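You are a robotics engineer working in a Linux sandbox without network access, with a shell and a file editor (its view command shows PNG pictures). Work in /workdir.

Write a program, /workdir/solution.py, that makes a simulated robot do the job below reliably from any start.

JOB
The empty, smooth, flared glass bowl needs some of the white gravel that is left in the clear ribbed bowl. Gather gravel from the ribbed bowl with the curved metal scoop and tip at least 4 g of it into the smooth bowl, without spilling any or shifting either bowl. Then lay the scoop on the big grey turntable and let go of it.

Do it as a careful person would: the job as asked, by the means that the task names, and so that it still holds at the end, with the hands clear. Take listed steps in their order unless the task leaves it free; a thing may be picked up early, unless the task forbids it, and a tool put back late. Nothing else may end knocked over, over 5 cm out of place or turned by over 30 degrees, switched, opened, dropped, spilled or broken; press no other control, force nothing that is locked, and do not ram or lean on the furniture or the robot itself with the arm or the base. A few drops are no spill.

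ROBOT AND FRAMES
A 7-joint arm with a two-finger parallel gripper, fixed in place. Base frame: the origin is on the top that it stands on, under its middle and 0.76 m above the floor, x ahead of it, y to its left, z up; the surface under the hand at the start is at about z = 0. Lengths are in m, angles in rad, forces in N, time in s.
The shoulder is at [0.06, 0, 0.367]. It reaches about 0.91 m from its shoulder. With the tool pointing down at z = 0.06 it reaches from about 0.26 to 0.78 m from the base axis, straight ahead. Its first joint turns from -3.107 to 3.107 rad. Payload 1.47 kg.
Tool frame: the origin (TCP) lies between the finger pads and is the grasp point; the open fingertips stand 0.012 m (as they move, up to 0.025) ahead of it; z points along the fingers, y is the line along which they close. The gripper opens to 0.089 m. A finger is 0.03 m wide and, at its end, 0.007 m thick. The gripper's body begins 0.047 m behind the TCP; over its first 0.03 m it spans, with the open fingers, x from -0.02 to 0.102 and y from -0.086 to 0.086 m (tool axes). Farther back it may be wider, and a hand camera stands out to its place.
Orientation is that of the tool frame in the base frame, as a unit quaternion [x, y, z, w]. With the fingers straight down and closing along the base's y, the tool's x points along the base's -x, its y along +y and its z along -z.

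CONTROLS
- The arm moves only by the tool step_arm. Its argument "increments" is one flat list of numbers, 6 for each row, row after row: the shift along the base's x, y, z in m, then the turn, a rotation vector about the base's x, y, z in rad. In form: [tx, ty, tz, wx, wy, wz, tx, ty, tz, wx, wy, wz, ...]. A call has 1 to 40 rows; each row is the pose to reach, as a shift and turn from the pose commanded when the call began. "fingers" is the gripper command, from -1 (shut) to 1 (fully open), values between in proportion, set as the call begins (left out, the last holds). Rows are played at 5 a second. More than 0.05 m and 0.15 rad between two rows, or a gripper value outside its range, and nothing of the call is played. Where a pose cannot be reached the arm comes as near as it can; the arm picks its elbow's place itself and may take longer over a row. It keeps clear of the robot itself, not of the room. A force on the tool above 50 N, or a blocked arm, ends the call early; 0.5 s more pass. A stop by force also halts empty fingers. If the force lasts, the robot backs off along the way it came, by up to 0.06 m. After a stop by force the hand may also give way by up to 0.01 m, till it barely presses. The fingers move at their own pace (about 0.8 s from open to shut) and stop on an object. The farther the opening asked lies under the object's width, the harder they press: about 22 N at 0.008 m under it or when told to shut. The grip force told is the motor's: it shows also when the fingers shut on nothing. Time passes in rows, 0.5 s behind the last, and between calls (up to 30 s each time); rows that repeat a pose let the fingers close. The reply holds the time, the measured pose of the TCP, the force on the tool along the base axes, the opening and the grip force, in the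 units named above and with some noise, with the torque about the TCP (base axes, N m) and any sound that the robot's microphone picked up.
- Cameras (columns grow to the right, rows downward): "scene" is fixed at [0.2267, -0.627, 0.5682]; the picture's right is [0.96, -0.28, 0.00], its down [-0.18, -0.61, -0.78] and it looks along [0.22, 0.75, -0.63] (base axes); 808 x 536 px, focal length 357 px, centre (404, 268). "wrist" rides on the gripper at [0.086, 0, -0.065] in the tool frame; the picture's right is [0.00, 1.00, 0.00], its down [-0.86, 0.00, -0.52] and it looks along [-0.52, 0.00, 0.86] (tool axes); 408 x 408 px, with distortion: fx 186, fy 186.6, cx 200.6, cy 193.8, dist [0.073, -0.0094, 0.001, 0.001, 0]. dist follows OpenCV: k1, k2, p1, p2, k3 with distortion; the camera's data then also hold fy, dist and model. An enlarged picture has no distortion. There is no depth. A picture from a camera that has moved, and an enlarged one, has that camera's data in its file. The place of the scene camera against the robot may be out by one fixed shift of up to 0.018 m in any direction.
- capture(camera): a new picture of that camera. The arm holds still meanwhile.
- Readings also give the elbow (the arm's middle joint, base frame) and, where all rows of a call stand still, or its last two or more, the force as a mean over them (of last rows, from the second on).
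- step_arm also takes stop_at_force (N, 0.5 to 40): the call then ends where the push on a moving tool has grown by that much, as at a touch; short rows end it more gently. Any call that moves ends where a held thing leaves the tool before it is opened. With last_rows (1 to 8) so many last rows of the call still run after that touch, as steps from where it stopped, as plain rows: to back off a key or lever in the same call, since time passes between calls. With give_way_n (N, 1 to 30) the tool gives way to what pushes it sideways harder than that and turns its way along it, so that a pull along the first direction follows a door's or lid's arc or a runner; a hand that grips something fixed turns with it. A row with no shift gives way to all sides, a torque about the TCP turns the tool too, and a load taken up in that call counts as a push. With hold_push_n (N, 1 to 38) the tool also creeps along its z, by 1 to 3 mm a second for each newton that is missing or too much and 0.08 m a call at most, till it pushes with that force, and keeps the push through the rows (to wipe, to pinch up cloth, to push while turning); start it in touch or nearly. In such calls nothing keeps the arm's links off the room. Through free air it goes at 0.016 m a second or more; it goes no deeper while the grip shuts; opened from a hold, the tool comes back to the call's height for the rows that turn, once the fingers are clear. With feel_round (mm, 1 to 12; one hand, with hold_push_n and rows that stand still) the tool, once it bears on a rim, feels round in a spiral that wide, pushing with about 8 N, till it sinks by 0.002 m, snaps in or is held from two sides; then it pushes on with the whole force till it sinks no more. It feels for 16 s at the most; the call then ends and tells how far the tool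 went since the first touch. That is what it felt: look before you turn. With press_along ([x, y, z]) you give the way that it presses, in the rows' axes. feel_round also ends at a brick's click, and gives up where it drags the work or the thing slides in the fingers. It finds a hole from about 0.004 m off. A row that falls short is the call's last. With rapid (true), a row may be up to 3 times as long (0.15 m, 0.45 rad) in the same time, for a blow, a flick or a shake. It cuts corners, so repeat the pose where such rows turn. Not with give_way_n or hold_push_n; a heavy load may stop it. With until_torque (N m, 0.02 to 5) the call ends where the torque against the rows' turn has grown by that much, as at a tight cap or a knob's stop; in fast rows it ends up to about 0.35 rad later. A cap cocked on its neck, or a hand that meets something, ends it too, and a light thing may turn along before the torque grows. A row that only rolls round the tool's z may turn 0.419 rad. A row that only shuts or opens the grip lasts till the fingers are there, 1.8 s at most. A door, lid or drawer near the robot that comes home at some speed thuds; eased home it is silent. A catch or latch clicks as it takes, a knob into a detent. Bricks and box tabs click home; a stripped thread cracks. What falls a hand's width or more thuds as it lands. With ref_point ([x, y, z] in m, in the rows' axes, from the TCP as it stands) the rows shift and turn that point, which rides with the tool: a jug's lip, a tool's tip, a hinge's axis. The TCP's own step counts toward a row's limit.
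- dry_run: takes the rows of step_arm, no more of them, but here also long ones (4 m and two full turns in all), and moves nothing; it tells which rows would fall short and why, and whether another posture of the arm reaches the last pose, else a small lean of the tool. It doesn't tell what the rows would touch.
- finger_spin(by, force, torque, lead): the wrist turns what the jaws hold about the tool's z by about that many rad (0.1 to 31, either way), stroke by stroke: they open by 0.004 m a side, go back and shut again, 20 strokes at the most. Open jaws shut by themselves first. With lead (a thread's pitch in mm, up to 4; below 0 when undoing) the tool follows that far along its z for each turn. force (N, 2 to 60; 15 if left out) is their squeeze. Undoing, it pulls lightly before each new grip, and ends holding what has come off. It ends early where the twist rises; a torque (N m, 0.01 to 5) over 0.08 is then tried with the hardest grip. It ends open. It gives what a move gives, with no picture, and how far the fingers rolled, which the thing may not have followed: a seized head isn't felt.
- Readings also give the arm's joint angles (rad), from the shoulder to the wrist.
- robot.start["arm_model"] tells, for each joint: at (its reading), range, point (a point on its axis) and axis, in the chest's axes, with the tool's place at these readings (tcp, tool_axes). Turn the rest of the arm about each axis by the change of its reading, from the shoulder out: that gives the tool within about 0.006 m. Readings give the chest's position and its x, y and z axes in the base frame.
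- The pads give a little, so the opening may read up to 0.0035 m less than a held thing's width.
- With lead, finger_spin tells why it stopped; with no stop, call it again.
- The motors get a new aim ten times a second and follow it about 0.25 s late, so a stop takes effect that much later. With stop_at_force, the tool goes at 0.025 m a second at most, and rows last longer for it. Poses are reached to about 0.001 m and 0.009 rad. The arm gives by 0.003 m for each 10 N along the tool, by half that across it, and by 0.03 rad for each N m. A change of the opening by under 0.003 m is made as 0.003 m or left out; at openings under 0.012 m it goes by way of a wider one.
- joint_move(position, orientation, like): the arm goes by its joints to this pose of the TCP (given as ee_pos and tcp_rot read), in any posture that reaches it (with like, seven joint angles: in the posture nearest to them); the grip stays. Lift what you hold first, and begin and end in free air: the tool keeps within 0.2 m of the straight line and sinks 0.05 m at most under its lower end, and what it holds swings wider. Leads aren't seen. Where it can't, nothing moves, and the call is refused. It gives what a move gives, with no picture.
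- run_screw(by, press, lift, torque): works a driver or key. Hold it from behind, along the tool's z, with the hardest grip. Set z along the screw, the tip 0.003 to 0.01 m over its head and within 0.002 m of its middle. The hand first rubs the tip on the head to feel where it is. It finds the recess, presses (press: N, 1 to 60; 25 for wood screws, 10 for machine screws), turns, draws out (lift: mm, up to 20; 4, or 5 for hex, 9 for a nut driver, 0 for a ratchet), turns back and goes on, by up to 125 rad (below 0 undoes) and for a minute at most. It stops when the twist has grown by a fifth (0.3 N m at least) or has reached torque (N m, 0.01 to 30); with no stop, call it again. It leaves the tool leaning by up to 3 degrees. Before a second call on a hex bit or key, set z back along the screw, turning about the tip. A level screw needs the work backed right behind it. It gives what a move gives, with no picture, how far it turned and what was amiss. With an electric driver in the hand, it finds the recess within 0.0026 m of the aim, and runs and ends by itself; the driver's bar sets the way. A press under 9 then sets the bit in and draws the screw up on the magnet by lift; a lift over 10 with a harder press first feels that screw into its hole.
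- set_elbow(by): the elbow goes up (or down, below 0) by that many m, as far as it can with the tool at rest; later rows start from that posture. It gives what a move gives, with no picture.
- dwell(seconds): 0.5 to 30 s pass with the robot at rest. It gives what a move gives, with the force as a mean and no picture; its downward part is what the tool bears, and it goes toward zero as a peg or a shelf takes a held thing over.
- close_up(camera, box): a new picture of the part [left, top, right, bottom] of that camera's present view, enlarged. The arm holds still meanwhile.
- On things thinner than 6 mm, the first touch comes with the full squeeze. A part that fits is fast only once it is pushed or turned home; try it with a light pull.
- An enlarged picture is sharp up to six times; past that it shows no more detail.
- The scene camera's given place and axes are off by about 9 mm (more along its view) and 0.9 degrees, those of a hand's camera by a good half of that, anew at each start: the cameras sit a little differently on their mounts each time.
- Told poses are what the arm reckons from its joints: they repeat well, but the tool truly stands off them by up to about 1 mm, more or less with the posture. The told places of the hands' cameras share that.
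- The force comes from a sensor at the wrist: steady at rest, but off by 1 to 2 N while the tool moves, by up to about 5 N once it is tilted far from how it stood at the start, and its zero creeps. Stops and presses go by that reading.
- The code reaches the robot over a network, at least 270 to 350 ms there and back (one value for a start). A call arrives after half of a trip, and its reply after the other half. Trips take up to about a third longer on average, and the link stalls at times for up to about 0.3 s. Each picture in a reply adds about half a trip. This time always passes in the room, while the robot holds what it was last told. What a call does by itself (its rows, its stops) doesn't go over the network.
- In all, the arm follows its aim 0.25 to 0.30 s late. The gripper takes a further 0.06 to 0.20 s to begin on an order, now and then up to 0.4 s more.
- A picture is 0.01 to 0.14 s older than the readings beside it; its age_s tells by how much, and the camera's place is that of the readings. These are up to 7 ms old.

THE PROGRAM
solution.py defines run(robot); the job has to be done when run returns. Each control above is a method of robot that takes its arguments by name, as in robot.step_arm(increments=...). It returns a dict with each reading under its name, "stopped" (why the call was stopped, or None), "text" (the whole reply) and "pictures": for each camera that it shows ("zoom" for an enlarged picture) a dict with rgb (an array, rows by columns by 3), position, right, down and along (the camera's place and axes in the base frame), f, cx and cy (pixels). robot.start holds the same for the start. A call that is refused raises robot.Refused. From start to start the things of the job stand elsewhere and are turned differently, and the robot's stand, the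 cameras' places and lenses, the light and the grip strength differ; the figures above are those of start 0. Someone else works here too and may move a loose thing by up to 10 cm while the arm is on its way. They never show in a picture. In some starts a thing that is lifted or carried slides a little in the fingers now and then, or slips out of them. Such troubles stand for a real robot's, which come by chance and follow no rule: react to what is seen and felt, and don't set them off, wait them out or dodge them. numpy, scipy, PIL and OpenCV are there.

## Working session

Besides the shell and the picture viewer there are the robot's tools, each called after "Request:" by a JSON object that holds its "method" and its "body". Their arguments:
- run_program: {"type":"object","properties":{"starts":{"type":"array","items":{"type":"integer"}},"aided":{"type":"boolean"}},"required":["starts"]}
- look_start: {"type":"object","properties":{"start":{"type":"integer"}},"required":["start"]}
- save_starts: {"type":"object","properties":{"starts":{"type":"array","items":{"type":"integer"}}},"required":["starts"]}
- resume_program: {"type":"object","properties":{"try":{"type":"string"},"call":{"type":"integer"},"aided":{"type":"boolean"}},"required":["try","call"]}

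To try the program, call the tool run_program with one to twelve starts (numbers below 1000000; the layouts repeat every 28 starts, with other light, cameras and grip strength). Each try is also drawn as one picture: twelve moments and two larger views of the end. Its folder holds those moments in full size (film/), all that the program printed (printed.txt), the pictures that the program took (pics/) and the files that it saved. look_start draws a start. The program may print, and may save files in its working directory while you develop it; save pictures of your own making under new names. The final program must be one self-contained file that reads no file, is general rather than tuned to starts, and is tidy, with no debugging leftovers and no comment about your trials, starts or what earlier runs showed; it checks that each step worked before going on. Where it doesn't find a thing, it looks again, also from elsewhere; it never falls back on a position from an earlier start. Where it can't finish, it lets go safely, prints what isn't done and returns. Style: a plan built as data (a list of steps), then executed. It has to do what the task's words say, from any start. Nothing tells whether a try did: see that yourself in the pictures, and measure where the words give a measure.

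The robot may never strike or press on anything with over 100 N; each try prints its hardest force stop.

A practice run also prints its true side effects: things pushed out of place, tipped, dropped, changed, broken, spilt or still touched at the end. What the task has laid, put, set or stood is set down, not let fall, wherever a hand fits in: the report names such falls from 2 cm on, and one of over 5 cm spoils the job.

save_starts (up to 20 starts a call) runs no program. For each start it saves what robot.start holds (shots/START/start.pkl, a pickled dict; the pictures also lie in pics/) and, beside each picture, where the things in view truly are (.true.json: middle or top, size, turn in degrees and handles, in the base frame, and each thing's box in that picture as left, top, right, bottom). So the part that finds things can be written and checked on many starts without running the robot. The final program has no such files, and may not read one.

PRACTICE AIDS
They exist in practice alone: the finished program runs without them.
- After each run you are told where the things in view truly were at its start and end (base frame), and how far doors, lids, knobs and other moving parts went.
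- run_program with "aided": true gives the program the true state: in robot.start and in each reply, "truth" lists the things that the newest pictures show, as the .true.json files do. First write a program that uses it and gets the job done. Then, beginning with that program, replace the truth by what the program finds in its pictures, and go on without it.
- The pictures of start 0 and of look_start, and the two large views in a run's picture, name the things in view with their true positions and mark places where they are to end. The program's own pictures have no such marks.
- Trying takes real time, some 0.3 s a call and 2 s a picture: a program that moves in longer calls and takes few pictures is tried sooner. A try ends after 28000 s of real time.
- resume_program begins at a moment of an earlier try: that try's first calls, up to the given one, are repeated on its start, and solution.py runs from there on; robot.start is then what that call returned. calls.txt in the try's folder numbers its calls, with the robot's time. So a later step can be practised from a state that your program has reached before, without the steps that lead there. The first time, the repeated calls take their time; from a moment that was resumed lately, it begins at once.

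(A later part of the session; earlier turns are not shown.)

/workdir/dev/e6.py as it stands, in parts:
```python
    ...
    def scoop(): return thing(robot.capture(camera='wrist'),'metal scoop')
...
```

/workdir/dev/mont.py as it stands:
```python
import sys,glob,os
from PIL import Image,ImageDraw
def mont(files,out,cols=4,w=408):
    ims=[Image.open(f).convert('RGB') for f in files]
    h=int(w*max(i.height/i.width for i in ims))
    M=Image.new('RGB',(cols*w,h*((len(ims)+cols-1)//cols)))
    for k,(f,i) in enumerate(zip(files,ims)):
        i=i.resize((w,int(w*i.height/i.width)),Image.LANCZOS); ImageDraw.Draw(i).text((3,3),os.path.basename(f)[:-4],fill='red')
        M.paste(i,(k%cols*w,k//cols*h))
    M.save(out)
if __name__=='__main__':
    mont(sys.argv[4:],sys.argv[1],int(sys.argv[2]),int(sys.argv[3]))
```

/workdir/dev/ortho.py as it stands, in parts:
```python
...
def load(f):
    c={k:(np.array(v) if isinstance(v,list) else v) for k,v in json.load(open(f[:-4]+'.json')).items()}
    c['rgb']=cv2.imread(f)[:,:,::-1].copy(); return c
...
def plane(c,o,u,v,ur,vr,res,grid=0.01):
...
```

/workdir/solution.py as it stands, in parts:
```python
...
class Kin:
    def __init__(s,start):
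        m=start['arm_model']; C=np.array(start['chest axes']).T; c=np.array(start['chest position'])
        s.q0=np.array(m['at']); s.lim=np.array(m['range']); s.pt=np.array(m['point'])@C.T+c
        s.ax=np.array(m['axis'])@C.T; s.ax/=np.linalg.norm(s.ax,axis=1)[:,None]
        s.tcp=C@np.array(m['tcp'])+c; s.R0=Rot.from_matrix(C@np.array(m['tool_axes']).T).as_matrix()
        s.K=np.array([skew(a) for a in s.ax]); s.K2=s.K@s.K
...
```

Request:
{"method": "resume_program", "body": {"try": "009_start20", "call": 40, "aided": true}}

```text
start 20: the program ran to its end; ended at 77 s after 16 calls; force stops 0; side effects: spilled 5 ml or g; spilled 5 ml, and the words allow no drop; scoop is still touched; something was spilt; picture: runs/010_start20/film.png
truly, at the start (base frame, m): metal scoop middle [0.677, 0.043, 0.021], turned 179.0 degrees; ribbed bowl middle [0.217, 0.332, 0.044], turned 96.0 degrees; flared bowl middle [0.482, 0.242, 0.047], turned 14.0 degrees; turntable top [0.792, 0.228, 0.027], turned 0.0 degrees; sheet of paper middle [0.59, 0.439, 0.003], its own corners [[0.468, 0.402, 0.016], [0.572, 0.311, 0.001], [0.715, 0.473, 0.001], [0.612, 0.563, 0.018]], 100% lying open; loaded glue stick middle [0.666, 0.482, 0.092], slid to 0.03 (shut 0.0, open 0.1); wire stand middle [0.629, 0.444, 0.015], turned to -0.0 degrees (shut 0.0, open 60.0); glue gun middle [0.647, 0.463, 0.031], turned 45.0 degrees; turntable plate middle [0.792, 0.228, 0.022], turned to 0.0 degrees (shut 0.0, open 360.0)
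truly, at the end (base frame, m): metal scoop middle [0.481, 0.258, 0.199], turned -88.0 degrees; ribbed bowl middle [0.217, 0.332, 0.044], turned 96.0 degrees; flared bowl middle [0.482, 0.242, 0.047], turned 14.0 degrees; turntable top [0.792, 0.228, 0.027], turned 0.0 degrees; sheet of paper middle [0.59, 0.439, 0.003], its own corners [[0.468, 0.402, 0.016], [0.572, 0.311, 0.001], [0.715, 0.473, 0.001], [0.612, 0.563, 0.018]], 100% lying open; wire stand middle [0.629, 0.444, 0.015], turned to -0.0 degrees (shut 0.0, open 60.0); glue gun middle [0.647, 0.463, 0.031], turned 45.0 degrees; glue gun trigger middle [0.649, 0.465, 0.038], turned to -0.0 degrees (shut 0.0, open 18.0); turntable plate middle [0.792, 0.228, 0.022], turned to 0.0 degrees (shut 0.0, open 360.0); black spray paint can middle [0.22, 0.59, 0.114], turned 0.0 degrees; gold spray paint can middle [0.34, 0.66, 0.114], turned 40.0 degrees
truly, parts that move: loaded glue stick slides from 0 (shut) to 100 (open) mm: 30 at the start, 30 to 30 on the way, 30 at the end; wire stand turns from 0 (shut) to 60 (open) degrees: -0 at the start, -0 to -0 on the way, -0 at the end; turntable plate turns from 0 (shut) to 360 (open) degrees: 0 at the start, 0 to 0 on the way, 0 at the end; glue gun trigger turns from 0 (shut) to 18 (open) degrees: -0 at the start, -0 to -0 on the way, -0 at the end
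45 [0.4738, 0.1546, 0.2246] {'name': 'metal scoop', 'centre': [0.475, 0.184, 0.181], 'size': [0.219, 0.075, 0.041], 'yaw': -94.0, 'tilt': 45, 'foot_top_z': [0.088, 0.273], 'handles': [[0.473, 0.14, 0.23]]} {'name': 'flared bowl', 'centre': [0.482, 0.242, 0.047], 'size': [0.18, 0.18, 0.094], 'yaw': 14.0, 'tilt': 0, 'foot_top_z': [0.0, 0.094]}
60 [0.4775, 0.1919, 0.2439] {'name': 'metal scoop', 'centre': [0.477, 0.209, 0.194], 'size': [0.219, 0.075, 0.041], 'yaw': -94.0, 'tilt': 60, 'foot_top_z': [0.089, 0.3], 'handles': [[0.477, 0.18, 0.253]]} {'name': 'flared bowl', 'centre': [0.482, 0.242, 0.047], 'size': [0.18, 0.18, 0.094], 'yaw': 14.0, 'tilt': 0, 'foot_top_z': [0.0, 0.094]}
75 [0.48, 0.2345, 0.2533] {'name': 'metal scoop', 'centre': [0.479, 0.238, 0.201], 'size': [0.219, 0.075, 0.041], 'yaw': -94.0, 'tilt': 75, 'foot_top_z': [0.09, 0.312], 'handles': [[0.479, 0.225, 0.265]]} {'name': 'flared bowl', 'centre': [0.482, 0.242, 0.047], 'size': [0.18, 0.18, 0.094], 'yaw': 14.0, 'tilt': 0, 'foot_top_z': [0.0, 0.094]}
90 [0.4835, 0.262, 0.2518] {'name': 'metal scoop', 'centre': [0.481, 0.257, 0.2], 'size': [0.219, 0.075, 0.041], 'yaw': -90.0, 'tilt': 84, 'foot_top_z': [0.088, 0.311], 'handles': [[0.483, 0.255, 0.265]]} {'name': 'flared bowl', 'centre': [0.482, 0.242, 0.047], 'size': [0.18, 0.18, 0.094], 'yaw': 14.0, 'tilt': 0, 'foot_top_z': [0.0, 0.094]}
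105 [0.4833, 0.2633, 0.2516] {'name': 'metal scoop', 'centre': [0.481, 0.258, 0.199], 'size': [0.219, 0.075, 0.041], 'yaw': -88.0, 'tilt': 85, 'foot_top_z': [0.088, 0.311], 'handles': [[0.483, 0.256, 0.265]]} {'name': 'flared bowl', 'centre': [0.482, 0.242, 0.047], 'size': [0.18, 0.18, 0.094], 'yaw': 14.0, 'tilt': 0, 'foot_top_z': [0.0, 0.094]}
```

```bash
cd /workdir; ls runs/010_start20/pics/*.png | tr '\n' ' '; python3 dev/mont.py pics/a.png 4 440 $(ls runs/010_start20/pics/*zoom.png | tail -10 | head -8)
```

```text
runs/010_start20/pics/050_scene.png runs/010_start20/pics/052_zoom.png runs/010_start20/pics/053_zoom.png runs/010_start20/pics/056_zoom.png runs/010_start20/pics/057_zoom.png runs/010_start20/pics/059_zoom.png runs/010_start20/pics/060_zoom.png runs/010_start20/pics/063_zoom.png runs/010_start20/pics/064_zoom.png runs/010_start20/pics/066_zoom.png runs/010_start20/pics/067_zoom.png 
```

View /workdir/pics/a.png

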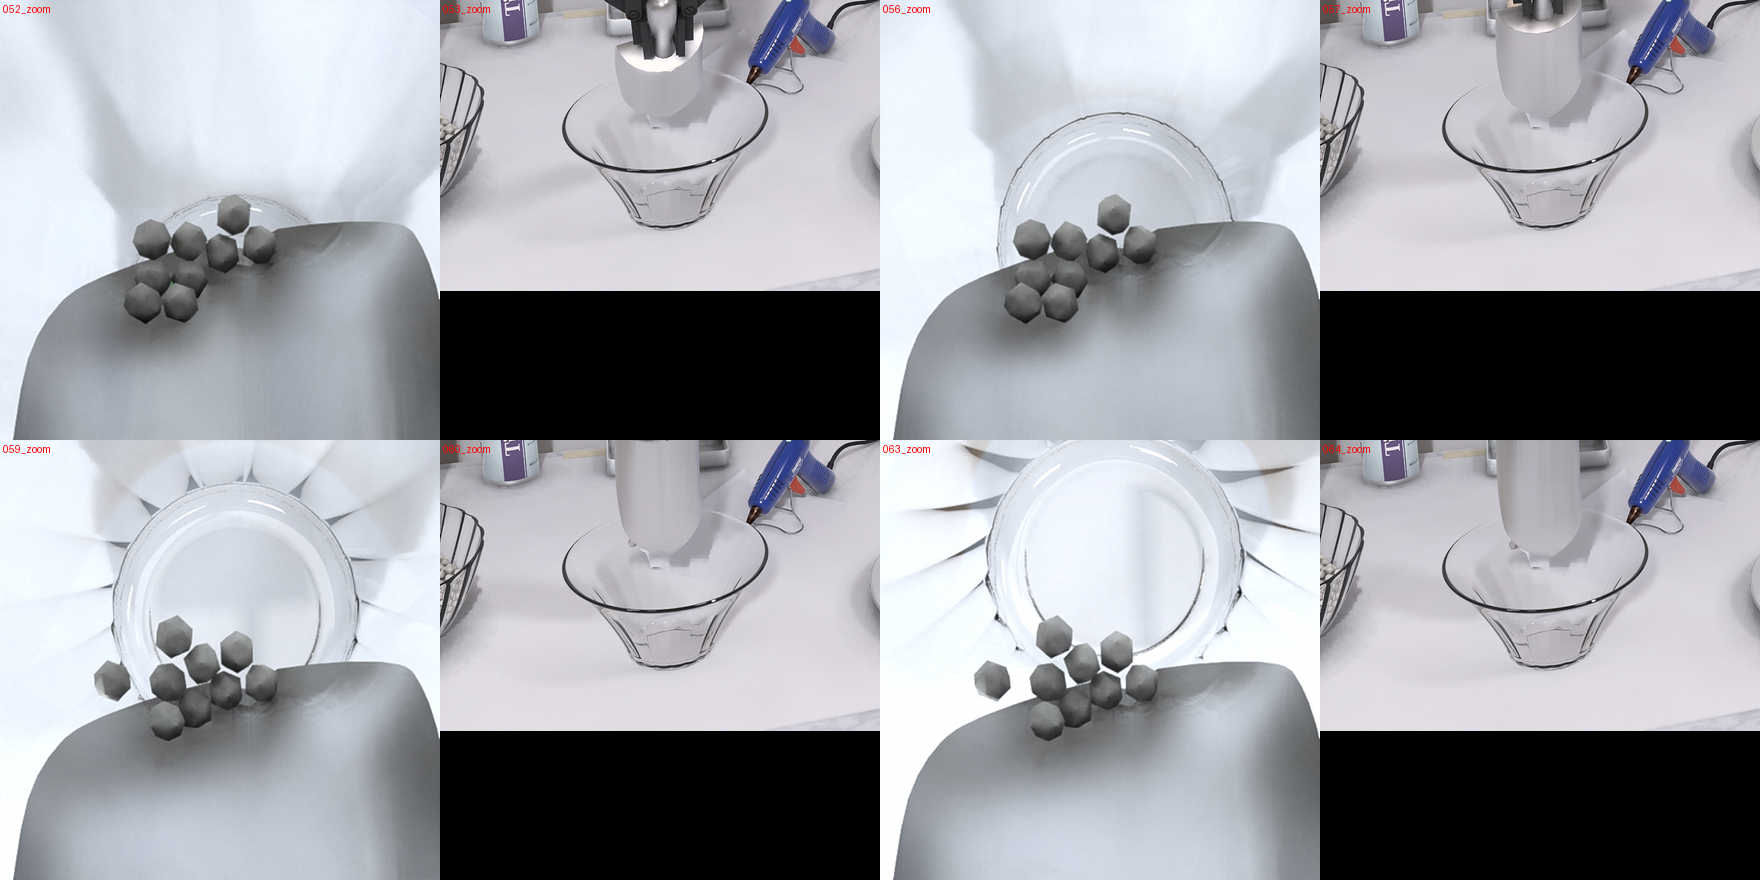

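```bash
cd /workdir; python3 - <<'E'
import sys,pickle; sys.path.insert(0,'dev')
from ortho import *
ims=[]
for s in (1,25,15):
    c=pickle.load(open(f'shots/{s}/start.pkl','rb'))['pictures']['scene']
    ims.append(plane(c,[0,0,0.1],[1,0,0],[0,1,0],(-.25,.25),(-.25,.25),0.001,0.05))
A=np.hstack(ims); ims=[]
for s in (13,11,24):
    c=pickle.load(open(f'shots/{s}/start.pkl','rb'))['pictures']['scene']
    ims.append(plane(c,[0,0,0.0],[1,0,0],[0,1,0],(-.3,1.2),(-.75,.75),0.003,0.2))
cv2.imwrite('pics/a.png',np.vstack([A,np.hstack(ims)])[:,:,::-1])
E
```

```text
(no output)
```

View /workdir/pics/a.png

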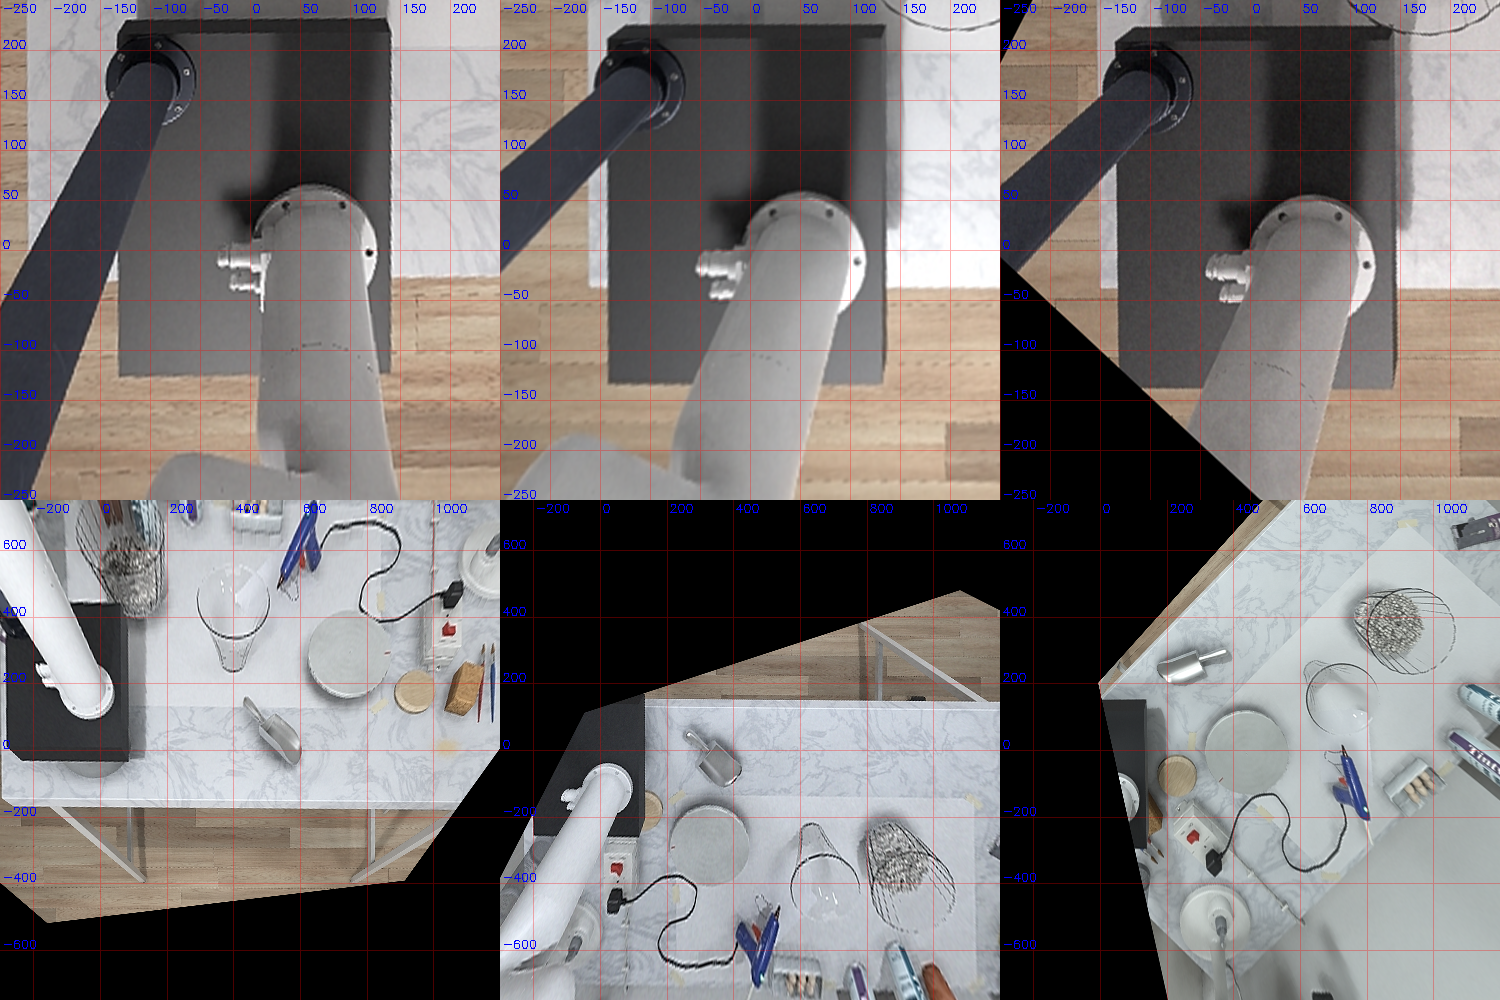

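```bash
cd /workdir; cat > dev/p1_geom.py <<'E'
from dataclasses import dataclass, field
from functools import partial

import cv2
import numpy as np
from scipy.optimize import least_squares
from scipy.spatial.transform import Rotation

rad = np.radians


# ---------------------------------------------------------------- the things

@dataclass(frozen=True)
class Round:
    """A round thing, known by the circle of its rim."""
    name: str
    radius: float
    height: float


RIBBED = Round("ribbed bowl", 0.107, 0.087)
FLARED = Round("smooth bowl", 0.089, 0.093)
TURNTABLE = Round("turntable", 0.110, 0.027)

# Scoop frame: x from the handle to the lip, z up, origin under the middle of its length.
SCOOP_LIP = np.array([0.1095, 0.0, 0.0])
BACK_WALL_X = -0.0205


# ---------------------------------------------------------------- poses

def turn(axis, angle):
    """Rotation matrices about the x (0), y (1) or z (2) axis."""
    angle = np.asarray(angle, float)
    i, j = (axis + 1) % 3, (axis + 2) % 3
    out = np.zeros(angle.shape + (3, 3))
    out[..., axis, axis] = 1
    out[..., i, i] = out[..., j, j] = np.cos(angle)
    out[..., j, i] = np.sin(angle)
    out[..., i, j] = -np.sin(angle)
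    return out


def pose(rotation, position):
    out = np.zeros(np.shape(rotation)[:-2] + (4, 4))
    out[..., :3, :3] = rotation
    out[..., :3, 3] = position
    out[..., 3, 3] = 1
    return out


def carry_points(frame, points):
    """Points given in a frame, in that frame's parent."""
    return points @ np.swapaxes(frame[..., :3, :3], -1, -2) + frame[..., None, :3, 3]


def heading(angle):
    return np.stack([np.cos(angle), np.sin(angle)], -1)


def wrap(angle):
    return (angle + np.pi) % (2 * np.pi) - np.pi


def leaning_tool(lean):
    """Tool axes with the camera on the +x side and the fingers leaning that way from straight down."""
    return turn(1, -lean) @ np.diag([1.0, -1.0, -1.0])


def key_pose(key):
    """A key is (x, y, z, azimuth, forward tilt, leftward tilt): the pose of the scoop's lip."""
    key = np.asarray(key, float)
    side = np.arctan2(key[..., 5], key[..., 4])
    tilt = np.hypot(key[..., 4], key[..., 5])
    return pose(turn(2, key[..., 3] + side) @ turn(1, tilt) @ turn(2, -side), key[..., :3])


def grip_at(x, z, lean):
    """The tool's pose in the lip's frame when its TCP is at (x, z) of the scoop."""
    return pose(leaning_tool(lean), np.array([x, 0.0, z]) - SCOOP_LIP)


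def key_steps(keys, grip, shift, angle):
    """Tool poses along one or many lines of keys, no farther apart than shift and angle."""
    keys = np.asarray(keys, float)
    out = []
    for i in range(keys.shape[-2] - 1):
        a, b = keys[..., i, :], keys[..., i + 1, :]
        probe = key_pose([a + (b - a) * t for t in np.linspace(0, 1, 9)]) @ grip
        length = np.linalg.norm(np.diff(probe[..., :3, 3], axis=0), axis=-1).sum(0).max()
        length = max(length, np.linalg.norm((b - a)[..., :3], axis=-1).max())
        swing = np.linalg.norm((b - a)[..., 3:], axis=-1).max()
        count = max(1, int(np.ceil(max(length / shift, swing / angle))))
        out += [key_pose(a + (b - a) * k / count) @ grip for k in range(1, count + 1)]
    return out

E
cat > dev/p3_plan.py <<'E'

# ---------------------------------------------------------------- the arm and the room

# Balls (x, y, z, radius) in the tool frame that cover the hand, its camera and the last link.
HAND_BALLS = np.array([
    [0, 0.03, -0.07, 0.026], [0, -0.03, -0.07, 0.026], [0, 0, -0.115, 0.045],
    [-0.043, 0, -0.118, 0.03], [0.092, 0, -0.075, 0.025],
    [0, 0, -0.165, 0.05], [0, 0, -0.24, 0.058]])
CAMERA_BALL = 4
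WRIST_RADIUS = 0.058
LINK_RADIUS = 0.065


def gap_to_segment(points, a, b):
    ab = (b - a)[:, None]
    t = np.clip(((points - a[:, None]) * ab).sum(-1) / (ab * ab).sum(-1), 0, 1)
    return np.linalg.norm(points - a[:, None] - t[..., None] * ab, axis=-1)


def gap_to_prism(side, above):
    """Distance to an upright solid, from how far a point is beside it and above it."""
    return np.hypot(np.maximum(side, 0), np.maximum(above, 0)) + np.minimum(np.maximum(side, above), 0)


class Room:
    """What the arm has to keep off: its stand, the table, the round things and the clutter behind them."""

    def __init__(self, places, scene_camera):
        self.places = places
        self.scene_camera = scene_camera
        self.row = None
        if RIBBED in places and TURNTABLE in places:
            along = places[TURNTABLE] - places[RIBBED]
            along = along / np.linalg.norm(along)
            back = np.array([-along[1], along[0]])
            self.row = (places[TURNTABLE], along, back * np.sign(back @ places[TURNTABLE]))

    def stand_gap(self, points):
        x, y, z = np.moveaxis(points, -1, 0)
        plate = gap_to_prism(gap_to_prism(np.abs(x) - 0.14, np.abs(y - 0.045) - 0.17), z - 0.1)
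        return np.minimum(plate, np.hypot(x + 0.1, y - 0.17) - 0.035)

    def gap(self, points):
        xy, z = points[..., :2], points[..., 2]
        gaps = [z, self.stand_gap(points), np.linalg.norm(points - self.scene_camera, axis=-1) - 0.06]
        for thing, place in self.places.items():
            gaps.append(gap_to_prism(np.linalg.norm(xy - place, axis=-1) - thing.radius, z - thing.height))
        if self.row is None:
            gaps.append(gap_to_prism(0.62 - np.linalg.norm(xy, axis=-1), z - 0.42))
            gaps.append(z - 0.25)
        else:
            origin, along, back = self.row
            past, behind = (xy - origin) @ along, (xy - origin) @ back
            gaps += [gap_to_prism(0.12 - behind, z - 0.13), gap_to_prism(0.16 - behind, z - 0.24),
                     gap_to_prism(0.13 - past, z - 0.05), 0.42 - behind,
                     gap_to_prism(gap_to_prism(0.1 - behind, 0.2 - past), z - 0.45)]
        return np.min(gaps, axis=0)


class Kinematics:
    """The arm's model, for many postures at once. It follows a path with the least joint motion."""

    def __init__(self, start):
        model = start["arm_model"]
        chest = pose(np.array(start["chest axes"]).T, start["chest position"])
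        self.zero = np.array(model["at"])
        self.low, self.high = np.array(model["range"]).T
        self.points = carry_points(chest, np.array(model["point"]))
        self.axes = np.array(model["axis"]) @ chest[:3, :3].T
        self.axes /= np.linalg.norm(self.axes, axis=1, keepdims=True)
        self.cross = np.swapaxes(np.cross(self.axes[:, None], np.eye(3)), 1, 2)
        self.tool = chest @ pose(Rotation.from_matrix(np.array(model["tool_axes"]).T).as_matrix(), model["tcp"])

    def forward(self, joints):
        angle = (joints - self.zero)[..., None, None]
        spins = np.eye(3) + np.sin(angle) * self.cross + (1 - np.cos(angle)) * (self.cross @ self.cross)
        rotation, shift = np.tile(np.eye(3), (len(joints), 1, 1)), np.zeros((len(joints), 3))
        points, axes = [], []
        for i in range(7):
            points.append(rotation @ self.points[i] + shift)
            axes.append(rotation @ self.axes[i])
            rotation = rotation @ spins[:, i]
            shift = points[-1] - rotation @ self.points[i]
        return pose(rotation, shift) @ self.tool, np.stack(points, 1), np.stack(axes, 1)

    @staticmethod
    def miss(tool, aim):
        spin = aim[..., :3, :3] @ np.swapaxes(tool[:, :3, :3], 1, 2)
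        axis = np.stack([spin[:, 2, 1] - spin[:, 1, 2], spin[:, 0, 2] - spin[:, 2, 0], spin[:, 1, 0] - spin[:, 0, 1]], 1)
        size = np.linalg.norm(axis, axis=1, keepdims=True) + 1e-9
        angle = np.arctan2(size, np.trace(spin, axis1=1, axis2=2)[:, None] - 1)
        return np.concatenate([aim[..., :3, 3] - tool[:, :3, 3], 0.3 * angle * axis / size], 1)

    def approach(self, joints, aim, rounds):
        for _ in range(rounds):
            tool, points, axes = self.forward(joints)
            jacobian = np.concatenate([np.cross(axes, tool[:, None, :3, 3] - points), 0.3 * axes], 2)
            square = np.swapaxes(jacobian, 1, 2) @ jacobian + 1e-4 * np.eye(6)
            step = (jacobian @ np.linalg.solve(square, self.miss(tool, aim)[..., None]))[..., 0]
            step /= np.maximum(1, np.abs(step).max(1, keepdims=True) / 0.5)
            joints = np.clip(joints + step, self.low, self.high)
        return joints

    def ease(self, joints, aim, room):
        """How much room to spare each posture has at the aim: 0 is none, 1 is plenty."""
        tool, points, axes = self.forward(joints)
        shoulder, elbow, wrist = points[:, 1], points[:, 3], points[:, 5]
        ends = np.concatenate([carry_points(tool, HAND_BALLS[:, :3]),
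                               np.stack([wrist + 0.03 * axes[:, 5], wrist - 0.03 * axes[:, 5]], 1)], 1)
        radii = np.r_[HAND_BALLS[:, 3], WRIST_RADIUS, WRIST_RADIUS]
        links = np.stack([elbow + t * (wrist - elbow) for t in (0, 0.25, 0.5, 0.75)], 1)
        foot = shoulder - [0, 0, 0.27]
        own = np.minimum(gap_to_segment(ends, foot, shoulder), gap_to_segment(ends, shoulder, elbow))
        forearm = gap_to_segment(ends[:, [CAMERA_BALL]], elbow, wrist)[:, 0]
        return np.min([
            (room.gap(ends) - radii).min(1) / 0.02,
            (room.gap(links).min(1) - LINK_RADIUS) / 0.05,
            ((own - radii).min(1) - 0.085) / 0.04,
            (gap_to_segment(links[:, 2:], foot, shoulder).min(1) - 0.085 - LINK_RADIUS) / 0.04,
            (forearm - 0.085) / 0.03,
            (np.minimum(joints - self.low, self.high - joints).min(1) - 0.08) / 0.3,
            (joints[:, 3] - 0.6) / 0.35,
            (elbow[:, 2] - 0.33) / 0.08,
            (0.003 - np.linalg.norm(self.miss(tool, aim), axis=1)) / 0.002], axis=0)

    def follow(self, joints, aims, room):
        """The last postures, the least ease on the way, and how far the joints went."""
        ease, travel = np.full(len(joints), np.inf), np.zeros(len(joints))
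        for aim in aims:
            moved = self.approach(joints, aim, 2)
            step = np.abs(moved - joints).max(1)
            joints, travel = moved, travel + step
            ease = np.min([ease, self.ease(joints, aim, room), (0.6 - step) / 0.25], axis=0)
        return joints, ease, travel

    def postures(self, aims, room, tries=40):
        """Distinct clear postures at each of the aims, with the index of their aim and their ease."""
        which = np.repeat(np.arange(len(aims)), tries)
        spread = np.random.default_rng(0).uniform(-1, 1, (len(which), 7))
        joints = np.array([0, 0.3, 0, 1.9, 0, 0.5, 0]) + spread * [0.9, 0.6, 1.2, 0.8, 2.8, 1.6, 2.8]
        joints[:, 0] += np.arctan2(aims[which, 1, 3], aims[which, 0, 3])
        joints = self.approach(np.clip(joints, self.low, self.high), aims[which], 25)
        ease = self.ease(joints, aims[which], room)
        keep = distinct(np.flatnonzero(ease > 0), ease, np.c_[which, np.round(joints / 0.7)])
        return joints[keep], which[keep], ease[keep]


def distinct(indices, worth, kinds):
    """The best index of each kind, best first."""
    indices = indices[np.argsort(-worth[indices], kind="stable")]
    return indices[np.sort(np.unique(kinds[indices], axis=0, return_index=True)[1])]


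@dataclass
class Route:
    """A way through some legs: the first and last posture, and the choice and keys of each leg."""
    first: np.ndarray
    last: np.ndarray
    key: np.ndarray
    ease: float
    cost: float = 0.0
    choices: tuple = ()
    legs: tuple = ()

    @property
    def worth(self):
        return min(self.ease, 1.0) - self.cost


def extend_routes(kinematics, room, grip, routes, leg, width=60):
    """Go on from each route by each option of a leg, and keep the best of those that are clear.

    leg(key) lists its options as (choice, cost, keys), all with the same number of keys.
    """
    options = [(route, *option) for route in routes for option in leg(route.key)]
    if not options:
        return []
    keys = np.array([np.vstack([route.key, line]) for route, _, _, line in options])
    joints = np.array([route.last for route, *_ in options])
    ease, travel = np.array([route.ease for route, *_ in options]), np.zeros(len(options))
    alive = np.arange(len(options))
    for i in range(keys.shape[1] - 1):
        aims = key_steps(keys[alive, i:i + 2], grip, 0.05, 0.16)
        joints[alive], spare, moved = kinematics.follow(joints[alive], aims, room)
        ease[alive] = np.minimum(ease[alive], spare)
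        travel[alive] += moved
        alive = alive[ease[alive] > 0]
        if not len(alive):
            return []
    longer = [Route(route.first, joints[i], keys[i, -1], ease[i], route.cost + cost + 0.015 * travel[i],
                    route.choices + (choice,), route.legs + (keys[i],))
              for i in alive for route, choice, cost, _ in [options[i]]]
    kinds = np.c_[np.round(keys[alive, -1, 3:] / 0.1), np.round(joints[alive] / 0.7)]
    best = distinct(np.arange(len(longer)), np.array([route.worth for route in longer]), kinds)
    return [longer[i] for i in best[:width]]

E
cat > dev/drv.py <<'E'
def thing(rep,name):
    for t in rep['truth']:
        if t['name']==name: return t
class D:
    def __init__(s,robot): s.r=robot; s.last=robot.start; s.cam=robot.start['pictures'].get('scene') or robot.capture(camera='scene')['pictures']['scene']
    @property
    def T(s): return pose(Rotation.from_quat(s.last['tcp_rot']).as_matrix(),s.last['ee_pos'])
    def play(s,aims,**kw):
        for k in range(0,len(aims),40):
            T=s.T; inc=[float(x) for A in aims[k:k+40] for x in np.r_[A[:3,3]-T[:3,3],Rotation.from_matrix(A[:3,:3]@T[:3,:3].T).as_rotvec()]]
            s.last=s.r.step_arm(increments=inc,**kw)
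            if s.last['stopped']: print('STOPPED',s.last['stopped']); break
        e=np.linalg.norm(s.T[:3,3]-aims[-1][:3,3])
        if e>0.005: print('SHORT',round(e,3),s.last['joint angles'],s.last['text'][:200])
        return s.last
    def jm(s,T,q): s.last=s.r.joint_move(position=T[:3,3].tolist(),orientation=Rotation.from_matrix(T[:3,:3]).as_quat().tolist(),like=[float(x) for x in q])
    def zoom(s,p,h):
        cam=s.cam; d=np.array(p)-cam['position']; u=np.array([d@cam['right'],d@cam['down']])/(d@cam['along'])*cam['f']+[cam['cx'],cam['cy']]
        return s.r.close_up(camera='scene',box=[int(max(0,u[0]-h)),int(max(0,u[1]-h*.66)),int(min(808,u[0]+h)),int(min(536,u[1]+h*.66))])
    def rel(s,r=None):
        t=thing(r or s.last,'metal scoop'); T=s.T
        if not t: return None
        return [((np.array(x)-T[:3,3])@T[:3,:3]*1000).round(0).astype(int).tolist() for x in (t['handles'][0],t['centre'])],s.last['finger_gap']
E
cat > dev/e8.py <<'E'
DIGS=[ # side angle, keys (r,z,tilt)
 (0,[(-0.03,0.07,70),(-0.03,0.03,70),(0.03,0.025,60),(0.055,0.035,35),(0.068,0.055,16)]),
 (0,[(-0.02,0.07,45),(0.01,0.025,45),(0.055,0.028,40),(0.068,0.045,25),(0.07,0.06,14)]),
 (50,[(-0.04,0.075,65),(-0.04,0.04,65),(0.02,0.035,60),(0.04,0.04,45),(0.05,0.065,22)]),
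 (0,[(-0.04,0.07,55),(-0.035,0.032,55),(0.03,0.028,50),(0.06,0.038,35),(0.068,0.055,16)]),
]
def run(robot):
    d=D(robot); K=Kinematics(robot.start)
    sc=thing(robot.start,'metal scoop')
    pl={RIBBED:np.array(thing(robot.start,'ribbed bowl')['centre'][:2]),FLARED:np.array(thing(robot.start,'flared bowl')['centre'][:2]),TURNTABLE:np.array(thing(robot.start,'turntable')['top'][:2])}
    room=Room(pl,d.cam['position']); room.row=(room.row[0]+0.1*room.row[2],)+room.row[1:]
    grip=grip_at(-0.052,0.029,rad(58)); held=grip_at(-0.052,0.031,rad(61))
    def rest(sc,z): az=rad(sc['yaw'])+np.pi; return np.r_[np.array(sc['centre'][:2])+0.1095*heading(az),z,wrap(az),0,0]
    def at(c,az,side,r,z,t): 
        return np.r_[c+r*heading(az+rad(side))+0.04*abs(np.sin(rad(side)))*heading(az),z,az,rad(t)*heading(rad(side))]
    def digs(key):
        out=[]
        for az in key[3]+rad(np.arange(-180,181,15)):
            c=pl[RIBBED]; line=[np.r_[key[:2],0.17,key[3:]],at(c,az,0,0,0.17,0)]
            for side,ks in DIGS:
                line+=[at(c,az,side,*k) for k in ks]+[at(c,az,0,0.07,0.11,0),at(c,az,0,0,0.14,0),at(c,az,0,0,0.10,60),at(c,az,0,-0.02,0.10,130),at(c,az,0,0,0.12,60)]
            out.append((az,0,line))
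        return out
    k0=rest(sc,0); q,_,e=K.postures((key_pose(k0)@grip)[None],room,120); print(len(q))
    routes=extend_routes(K,room,held,[Route(a,a,k0,b) for a,b in zip(q,e)],digs)
    print([(round(r.ease,2),round(np.degrees(r.choices[0]))) for r in routes])
    R=routes[0]; az=R.choices[0]; c=pl[RIBBED]
    d.jm(key_pose(rest(sc,0.1))@grip,R.first)
    d.play(key_steps([rest(sc,.1),rest(sc,.03)],grip,.02,.1),fingers=0.2); sc=thing(robot.capture(camera='wrist'),'metal scoop')
    d.play(key_steps([rest(sc,.03),rest(sc,.03),rest(sc,0)],grip,.01,.1)); d.play([key_pose(rest(sc,0))@grip],fingers=-1); print(d.rel())
    cur=[rest(sc,0)]
    def go(k,v,w): r=d.play(key_steps([cur[0],k],held,v,w)); cur[0]=k; return r
    go(R.legs[0][1],.02,.1); go(R.legs[0][2],.03,.1)
    for side,ks in DIGS:
        print('DIG',side)
        for i,k in enumerate(ks):
            r=go(at(c,az,side,*k),.006 if i else .02,.04 if i else .1); t=thing(r,'ribbed bowl'); print('  ',k,r['contact_force'],d.rel(),t and t['centre'])
            if i in(2,): d.zoom(np.r_[c,.05],66)
        go(at(c,az,0,0.07,0.11,0),.01,.05); go(at(c,az,0,0,0.14,0),.02,.05); robot.close_up(camera='wrist',box=[120,50,280,210])
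        for t in (90,105,118,130):
            go(at(c,az,0,-0.02,0.10,t),.02,.07); robot.close_up(camera='wrist',box=[120,50,280,210])
        print('  ',d.rel(),d.last['joint angles'])
        go(at(c,az,0,0,0.12,60),.02,.1)
E
cat dev/p1_geom.py dev/p3_plan.py dev/drv.py dev/e8.py > solution.py
cat > dev/fake.py <<'E'
import pickle,json,sys
def start(s):
    d=pickle.load(open(f'shots/{s}/start.pkl','rb')); t={}
    for c in ('wrist','scene'):
        for x in json.load(open(f'shots/{s}/pics/000_{c}.true.json'))['things']: t[x['name']]=x
    d['truth']=list(t.values()); return d
E
python3 - <<'E'
import sys,time; sys.path.insert(0,'dev'); import fake,runpy
class R: start=fake.start(20)
t=time.time()
try: runpy.run_path('solution.py')['run'](R())
except AttributeError as e: print(e,time.time()-t)
E
```

```text
10
[]Traceback (most recent call last):
  File "<stdin>", line 4, in <module>
  File "solution.py", line 343, in run
    R=routes[0]; az=R.choices[0]; c=pl[RIBBED]
      ~~~~~~^^^
IndexError: list index out of range
```

```bash
cd /workdir; cat > dev/dbg.py <<'E'
import sys,time; sys.path.insert(0,'dev'); import fake
src=open('solution.py').read().replace("        return np.min([\n            (room.gap(ends)","        return TERMS([\n            (room.gap(ends)")
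g={}
import numpy as np
last={}
def TERMS(x,axis): last['t']=np.array(x); return np.min(x,axis=axis)
g['TERMS']=TERMS; g['__name__']='__main__'
exec(src,g); globals().update(g)
np.set_printoptions(precision=2,suppress=True,linewidth=200)
st=fake.start(20); K=Kinematics(st)
pl={RIBBED:np.array([.217,.332]),FLARED:np.array([.482,.242]),TURNTABLE:np.array([.792,.228])}
room=Room(pl,st['pictures']['scene']['position'])
held=grip_at(-0.052,0.031,rad(61))
for az in range(-180,180,30):
    a=rad(az); c=pl[RIBBED]
    keys=[np.r_[c+r*heading(a),z,a,rad(t),0] for r,z,t in [(-.03,.07,70),(0.068,.055,16),(0.07,.11,0),(0,.1,60),(-.02,.1,130)]]
    q,_,e=K.postures((key_pose(keys[0])@held)[None],room,120)
    if not len(q): print(az,'none'); continue
    m=np.full((9,len(q)),9.); 
    for A in key_steps(keys,held,.04,.12):
        q=K.approach(q,A,2); K.ease(q,A,room); m=np.minimum(m,last['t'])
    b=m.min(0).argmax(); print(az,len(q),m[:,b],q[b])
E
python3 dev/dbg.py
```

```text
-180 23 [ 0.65 -0.09  2.92  2.07  2.6   0.47  2.95  2.52  1.47] [ 1.38  0.34  0.68  2.43 -1.1   1.59 -0.31]
-150 26 [-3.14  0.44 -0.01 -0.15  2.34  0.14  1.36 -0.04  1.09] [ 0.34  0.65  1.75  2.98 -1.62  1.84 -0.29]
-120 20 [ -3.63   0.4   -3.24  -1.82   0.22  -0.27   0.17  -0.87 -97.18] [-2.13  1.25 -0.12  3.09 -3.05 -0.02 -2.92]
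-90 20 [ -4.1    0.98  -0.87  -0.95   1.1   -0.27   1.06   1.31 -28.35] [ 1.13 -0.82 -1.23  3.16  1.13  0.5   0.53]
-60 16 [-3.45  1.01  2.24  1.68  1.84 -0.26  2.4   1.97  0.82] [ 0.18  0.15 -0.02  2.61  1.11  1.36  0.36]
-30 18 [0.13 0.31 3.86 2.57 3.02 0.8  3.98 3.06 1.46] [ 1.04  0.66 -0.78  2.03  1.04  1.9   0.24]
0 17 [1.46 0.41 2.65 1.79 2.95 0.19 2.48 2.45 1.34] [ 0.67  0.83 -0.14  1.47  0.63  1.97  0.39]
30 19 [-1.79 -0.18 -0.39 -0.51  4.39 -0.04  0.43  0.93  0.86] [ 0.56  1.3   0.65  0.75 -0.04  2.29  0.64]
60 21 [ -2.84  -0.11  -1.42  -0.95   4.22  -0.27  -0.17   0.72 -71.5 ] [ 0.92  1.36  0.66  0.54 -0.35  2.5   0.33]
90 20 [-3.37 -0.12 -0.7  -0.76  2.93 -0.21 -1.12  0.11 -4.11] [-1.71 -1.53  2.41  0.21  0.25  2.58 -0.54]
120 19 [-2.   -0.95  1.99  1.48  4.3   1.    2.02  0.61  1.38] [-1.01 -1.13  2.32  1.31 -0.03  1.91 -0.82]
150 18 [0.56 1.3  3.7  2.44 3.02 0.75 3.55 2.8  1.47] [ 1.24  0.75  0.73  1.84 -0.98  1.98 -0.23]
```

```bash
cd /workdir; python3 - <<'E'
s=open('dev/e8.py').read()
s=s.replace("            for side,ks in DIGS:\n                line+=","            for side,ks in DIGS[:1]:\n                line+=").replace("(50,[","(-50,[")
open('dev/e8.py','w').write(s)
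E
cat dev/p1_geom.py dev/p3_plan.py dev/drv.py dev/e8.py > solution.py
cat > dev/dry.py <<'E'
import sys,time; sys.path.insert(0,'dev'); import fake,runpy
class R: start=fake.start(int(sys.argv[1]))
t=time.time()
try: runpy.run_path('solution.py')['run'](R())
except AttributeError as e: print(e,time.time()-t)
E
python3 dev/dry.py 20
```

```text
10
[(np.float64(0.02), 134)]
'R' object has no attribute 'joint_move' 0.4497416019439697
```

Request:
{"method": "run_program", "body": {"starts": [20], "aided": true}}

```text
start 20: the program ran to its end; ended at 156 s after 79 calls; force stops 0; side effects: scoop is still touched; picture: runs/011_start20/film.png
truly, at the start (base frame, m): metal scoop middle [0.677, 0.043, 0.021], turned 179.0 degrees; ribbed bowl middle [0.217, 0.332, 0.044], turned 96.0 degrees; flared bowl middle [0.482, 0.242, 0.047], turned 14.0 degrees; turntable top [0.792, 0.228, 0.027], turned 0.0 degrees; sheet of paper middle [0.59, 0.439, 0.003], its own corners [[0.468, 0.402, 0.016], [0.572, 0.311, 0.001], [0.715, 0.473, 0.001], [0.612, 0.563, 0.018]], 100% lying open; loaded glue stick middle [0.666, 0.482, 0.092], slid to 0.03 (shut 0.0, open 0.1); wire stand middle [0.629, 0.444, 0.015], turned to -0.0 degrees (shut 0.0, open 60.0); glue gun middle [0.647, 0.463, 0.031], turned 45.0 degrees; turntable plate middle [0.792, 0.228, 0.022], turned to 0.0 degrees (shut 0.0, open 360.0)
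truly, at the end (base frame, m): metal scoop middle [0.243, 0.304, 0.225], turned -47.0 degrees; ribbed bowl middle [0.216, 0.333, 0.044], turned 96.0 degrees; flared bowl middle [0.482, 0.242, 0.047], turned 14.0 degrees; turntable top [0.792, 0.228, 0.027], turned 0.0 degrees; black spray paint can middle [0.22, 0.59, 0.114], turned 0.0 degrees; gold spray paint can middle [0.34, 0.66, 0.114], turned 40.0 degrees
truly, parts that move: loaded glue stick slides from 0 (shut) to 100 (open) mm: 30 at the start, 30 to 30 on the way, 30 at the end; wire stand turns from 0 (shut) to 60 (open) degrees: -0 at the start, -0 to -0 on the way, -0 at the end; turntable plate turns from 0 (shut) to 360 (open) degrees: 0 at the start, 0 to 0 on the way, 0 at the end
10
[(np.float64(0.02), 134)]
([[-12, 1, -9], [20, -1, 49]], 0.0204)
DIG 0
   (-0.03, 0.07, 70) [-0.1, -0.2, -0.6] ([[-12, 0, -9], [18, -2, 49]], 0.0204) [0.217, 0.332, 0.044]
   (-0.03, 0.03, 70) [0.8, -0.9, 5.0] ([[-13, 1, -9], [19, -1, 48]], 0.0204) [0.217, 0.332, 0.044]
   (0.03, 0.025, 60) [2.9, -3.1, 6.9] ([[-13, 0, -10], [14, -1, 51]], 0.0204) [0.217, 0.332, 0.044]
   (0.055, 0.035, 35) [2.7, -2.5, 1.6] ([[-13, 0, -9], [15, -1, 50]], 0.0204) [0.217, 0.332, 0.044]
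   (0.068, 0.055, 16) [0.8, -0.6, -0.9] ([[-13, 0, -9], [14, -2, 51]], 0.0204) [0.217, 0.332, 0.044]
   ([[-13, 0, -9], [15, -1, 51]], 0.0204) [1.874, 0.78, -0.19, 1.581, -0.511, 1.82, -0.513]
DIG 0
   (-0.02, 0.07, 45) [0.5, 0.3, -0.6] ([[-13, 0, -9], [15, -1, 50]], 0.0204) [0.217, 0.332, 0.044]
   (0.01, 0.025, 45) [2.6, -2.4, 3.9] ([[-13, 0, -10], [15, -1, 50]], 0.0204) [0.217, 0.332, 0.044]
   (0.055, 0.028, 40) [4.7, -4.8, 4.8] ([[-13, 0, -9], [14, -1, 50]], 0.0204) [0.217, 0.332, 0.044]
   (0.068, 0.045, 25) [2.4, -1.4, 0.9] ([[-13, 1, -9], [14, -1, 50]], 0.0204) [0.217, 0.332, 0.044]
   (0.07, 0.06, 14) [0.3, -0.1, -1.1] ([[-13, 0, -9], [14, -1, 50]], 0.0204) [0.217, 0.332, 0.044]
   ([[-13, 0, -9], [14, -1, 50]], 0.0204) [1.737, 0.77, -0.016, 1.571, -0.588, 1.866, -0.452]
DIG -50
   (-0.04, 0.075, 65) [0.1, 0.4, -0.9] ([[-13, 0, -9], [14, -1, 50]], 0.0204) [0.217, 0.332, 0.044]
   (-0.04, 0.04, 65) [0.5, 0.0, 0.5] ([[-13, 1, -9], [14, -2, 51]], 0.0204) [0.217, 0.332, 0.044]
   (0.02, 0.035, 60) [1.4, -3.5, 4.0] ([[-14, 0, -9], [14, -1, 51]], 0.0204) [0.217, 0.332, 0.044]
   (0.04, 0.04, 45) [1.6, -3.1, 1.6] ([[-14, 0, -9], [14, -1, 51]], 0.0204) [0.217, 0.333, 0.044]
   (0.05, 0.065, 22) [0.4, 0.0, -1.0] ([[-13, 0, -9], [14, -2, 50]], 0.0204) [0.217, 0.333, 0.044]
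   ([[-13, 0, -8], [15, -1, 50]], 0.0204) [1.435, 0.817, 0.386, 1.546, -0.761, 1.998, -0.307]
DIG 0
   (-0.04, 0.07, 55) [0.1, 0.3, -0.4] ([[-13, 0, -9], [15, -1, 50]], 0.0204) [0.217, 0.333, 0.044]
   (-0.035, 0.032, 55) [1.2, -0.3, 2.8] ([[-13, 0, -9], [14, -1, 50]], 0.0204) [0.217, 0.333, 0.044]
   (0.03, 0.028, 50) [3.3, -3.2, 5.3] ([[-13, 0, -9], [15, -1, 50]], 0.0204) [0.217, 0.333, 0.044]
   (0.06, 0.038, 35) [4.0, -2.9, 2.8] ([[-14, 1, -9], [14, -1, 50]], 0.0204) [0.216, 0.333, 0.044]
   (0.068, 0.055, 16) [0.7, -0.3, -0.1] ([[-13, 0, -9], [14, -1, 51]], 0.0204) [0.216, 0.333, 0.044]
   ([[-13, 0, -10], [14, -1, 50]], 0.0204) [1.37, 0.838, 0.476, 1.543, -0.801, 2.033, -0.272]
```

```bash
cd /workdir; python3 dev/mont.py pics/a.png 6 290 $(ls runs/011_start20/pics/*zoom.png)
```

```text
(no output)
```

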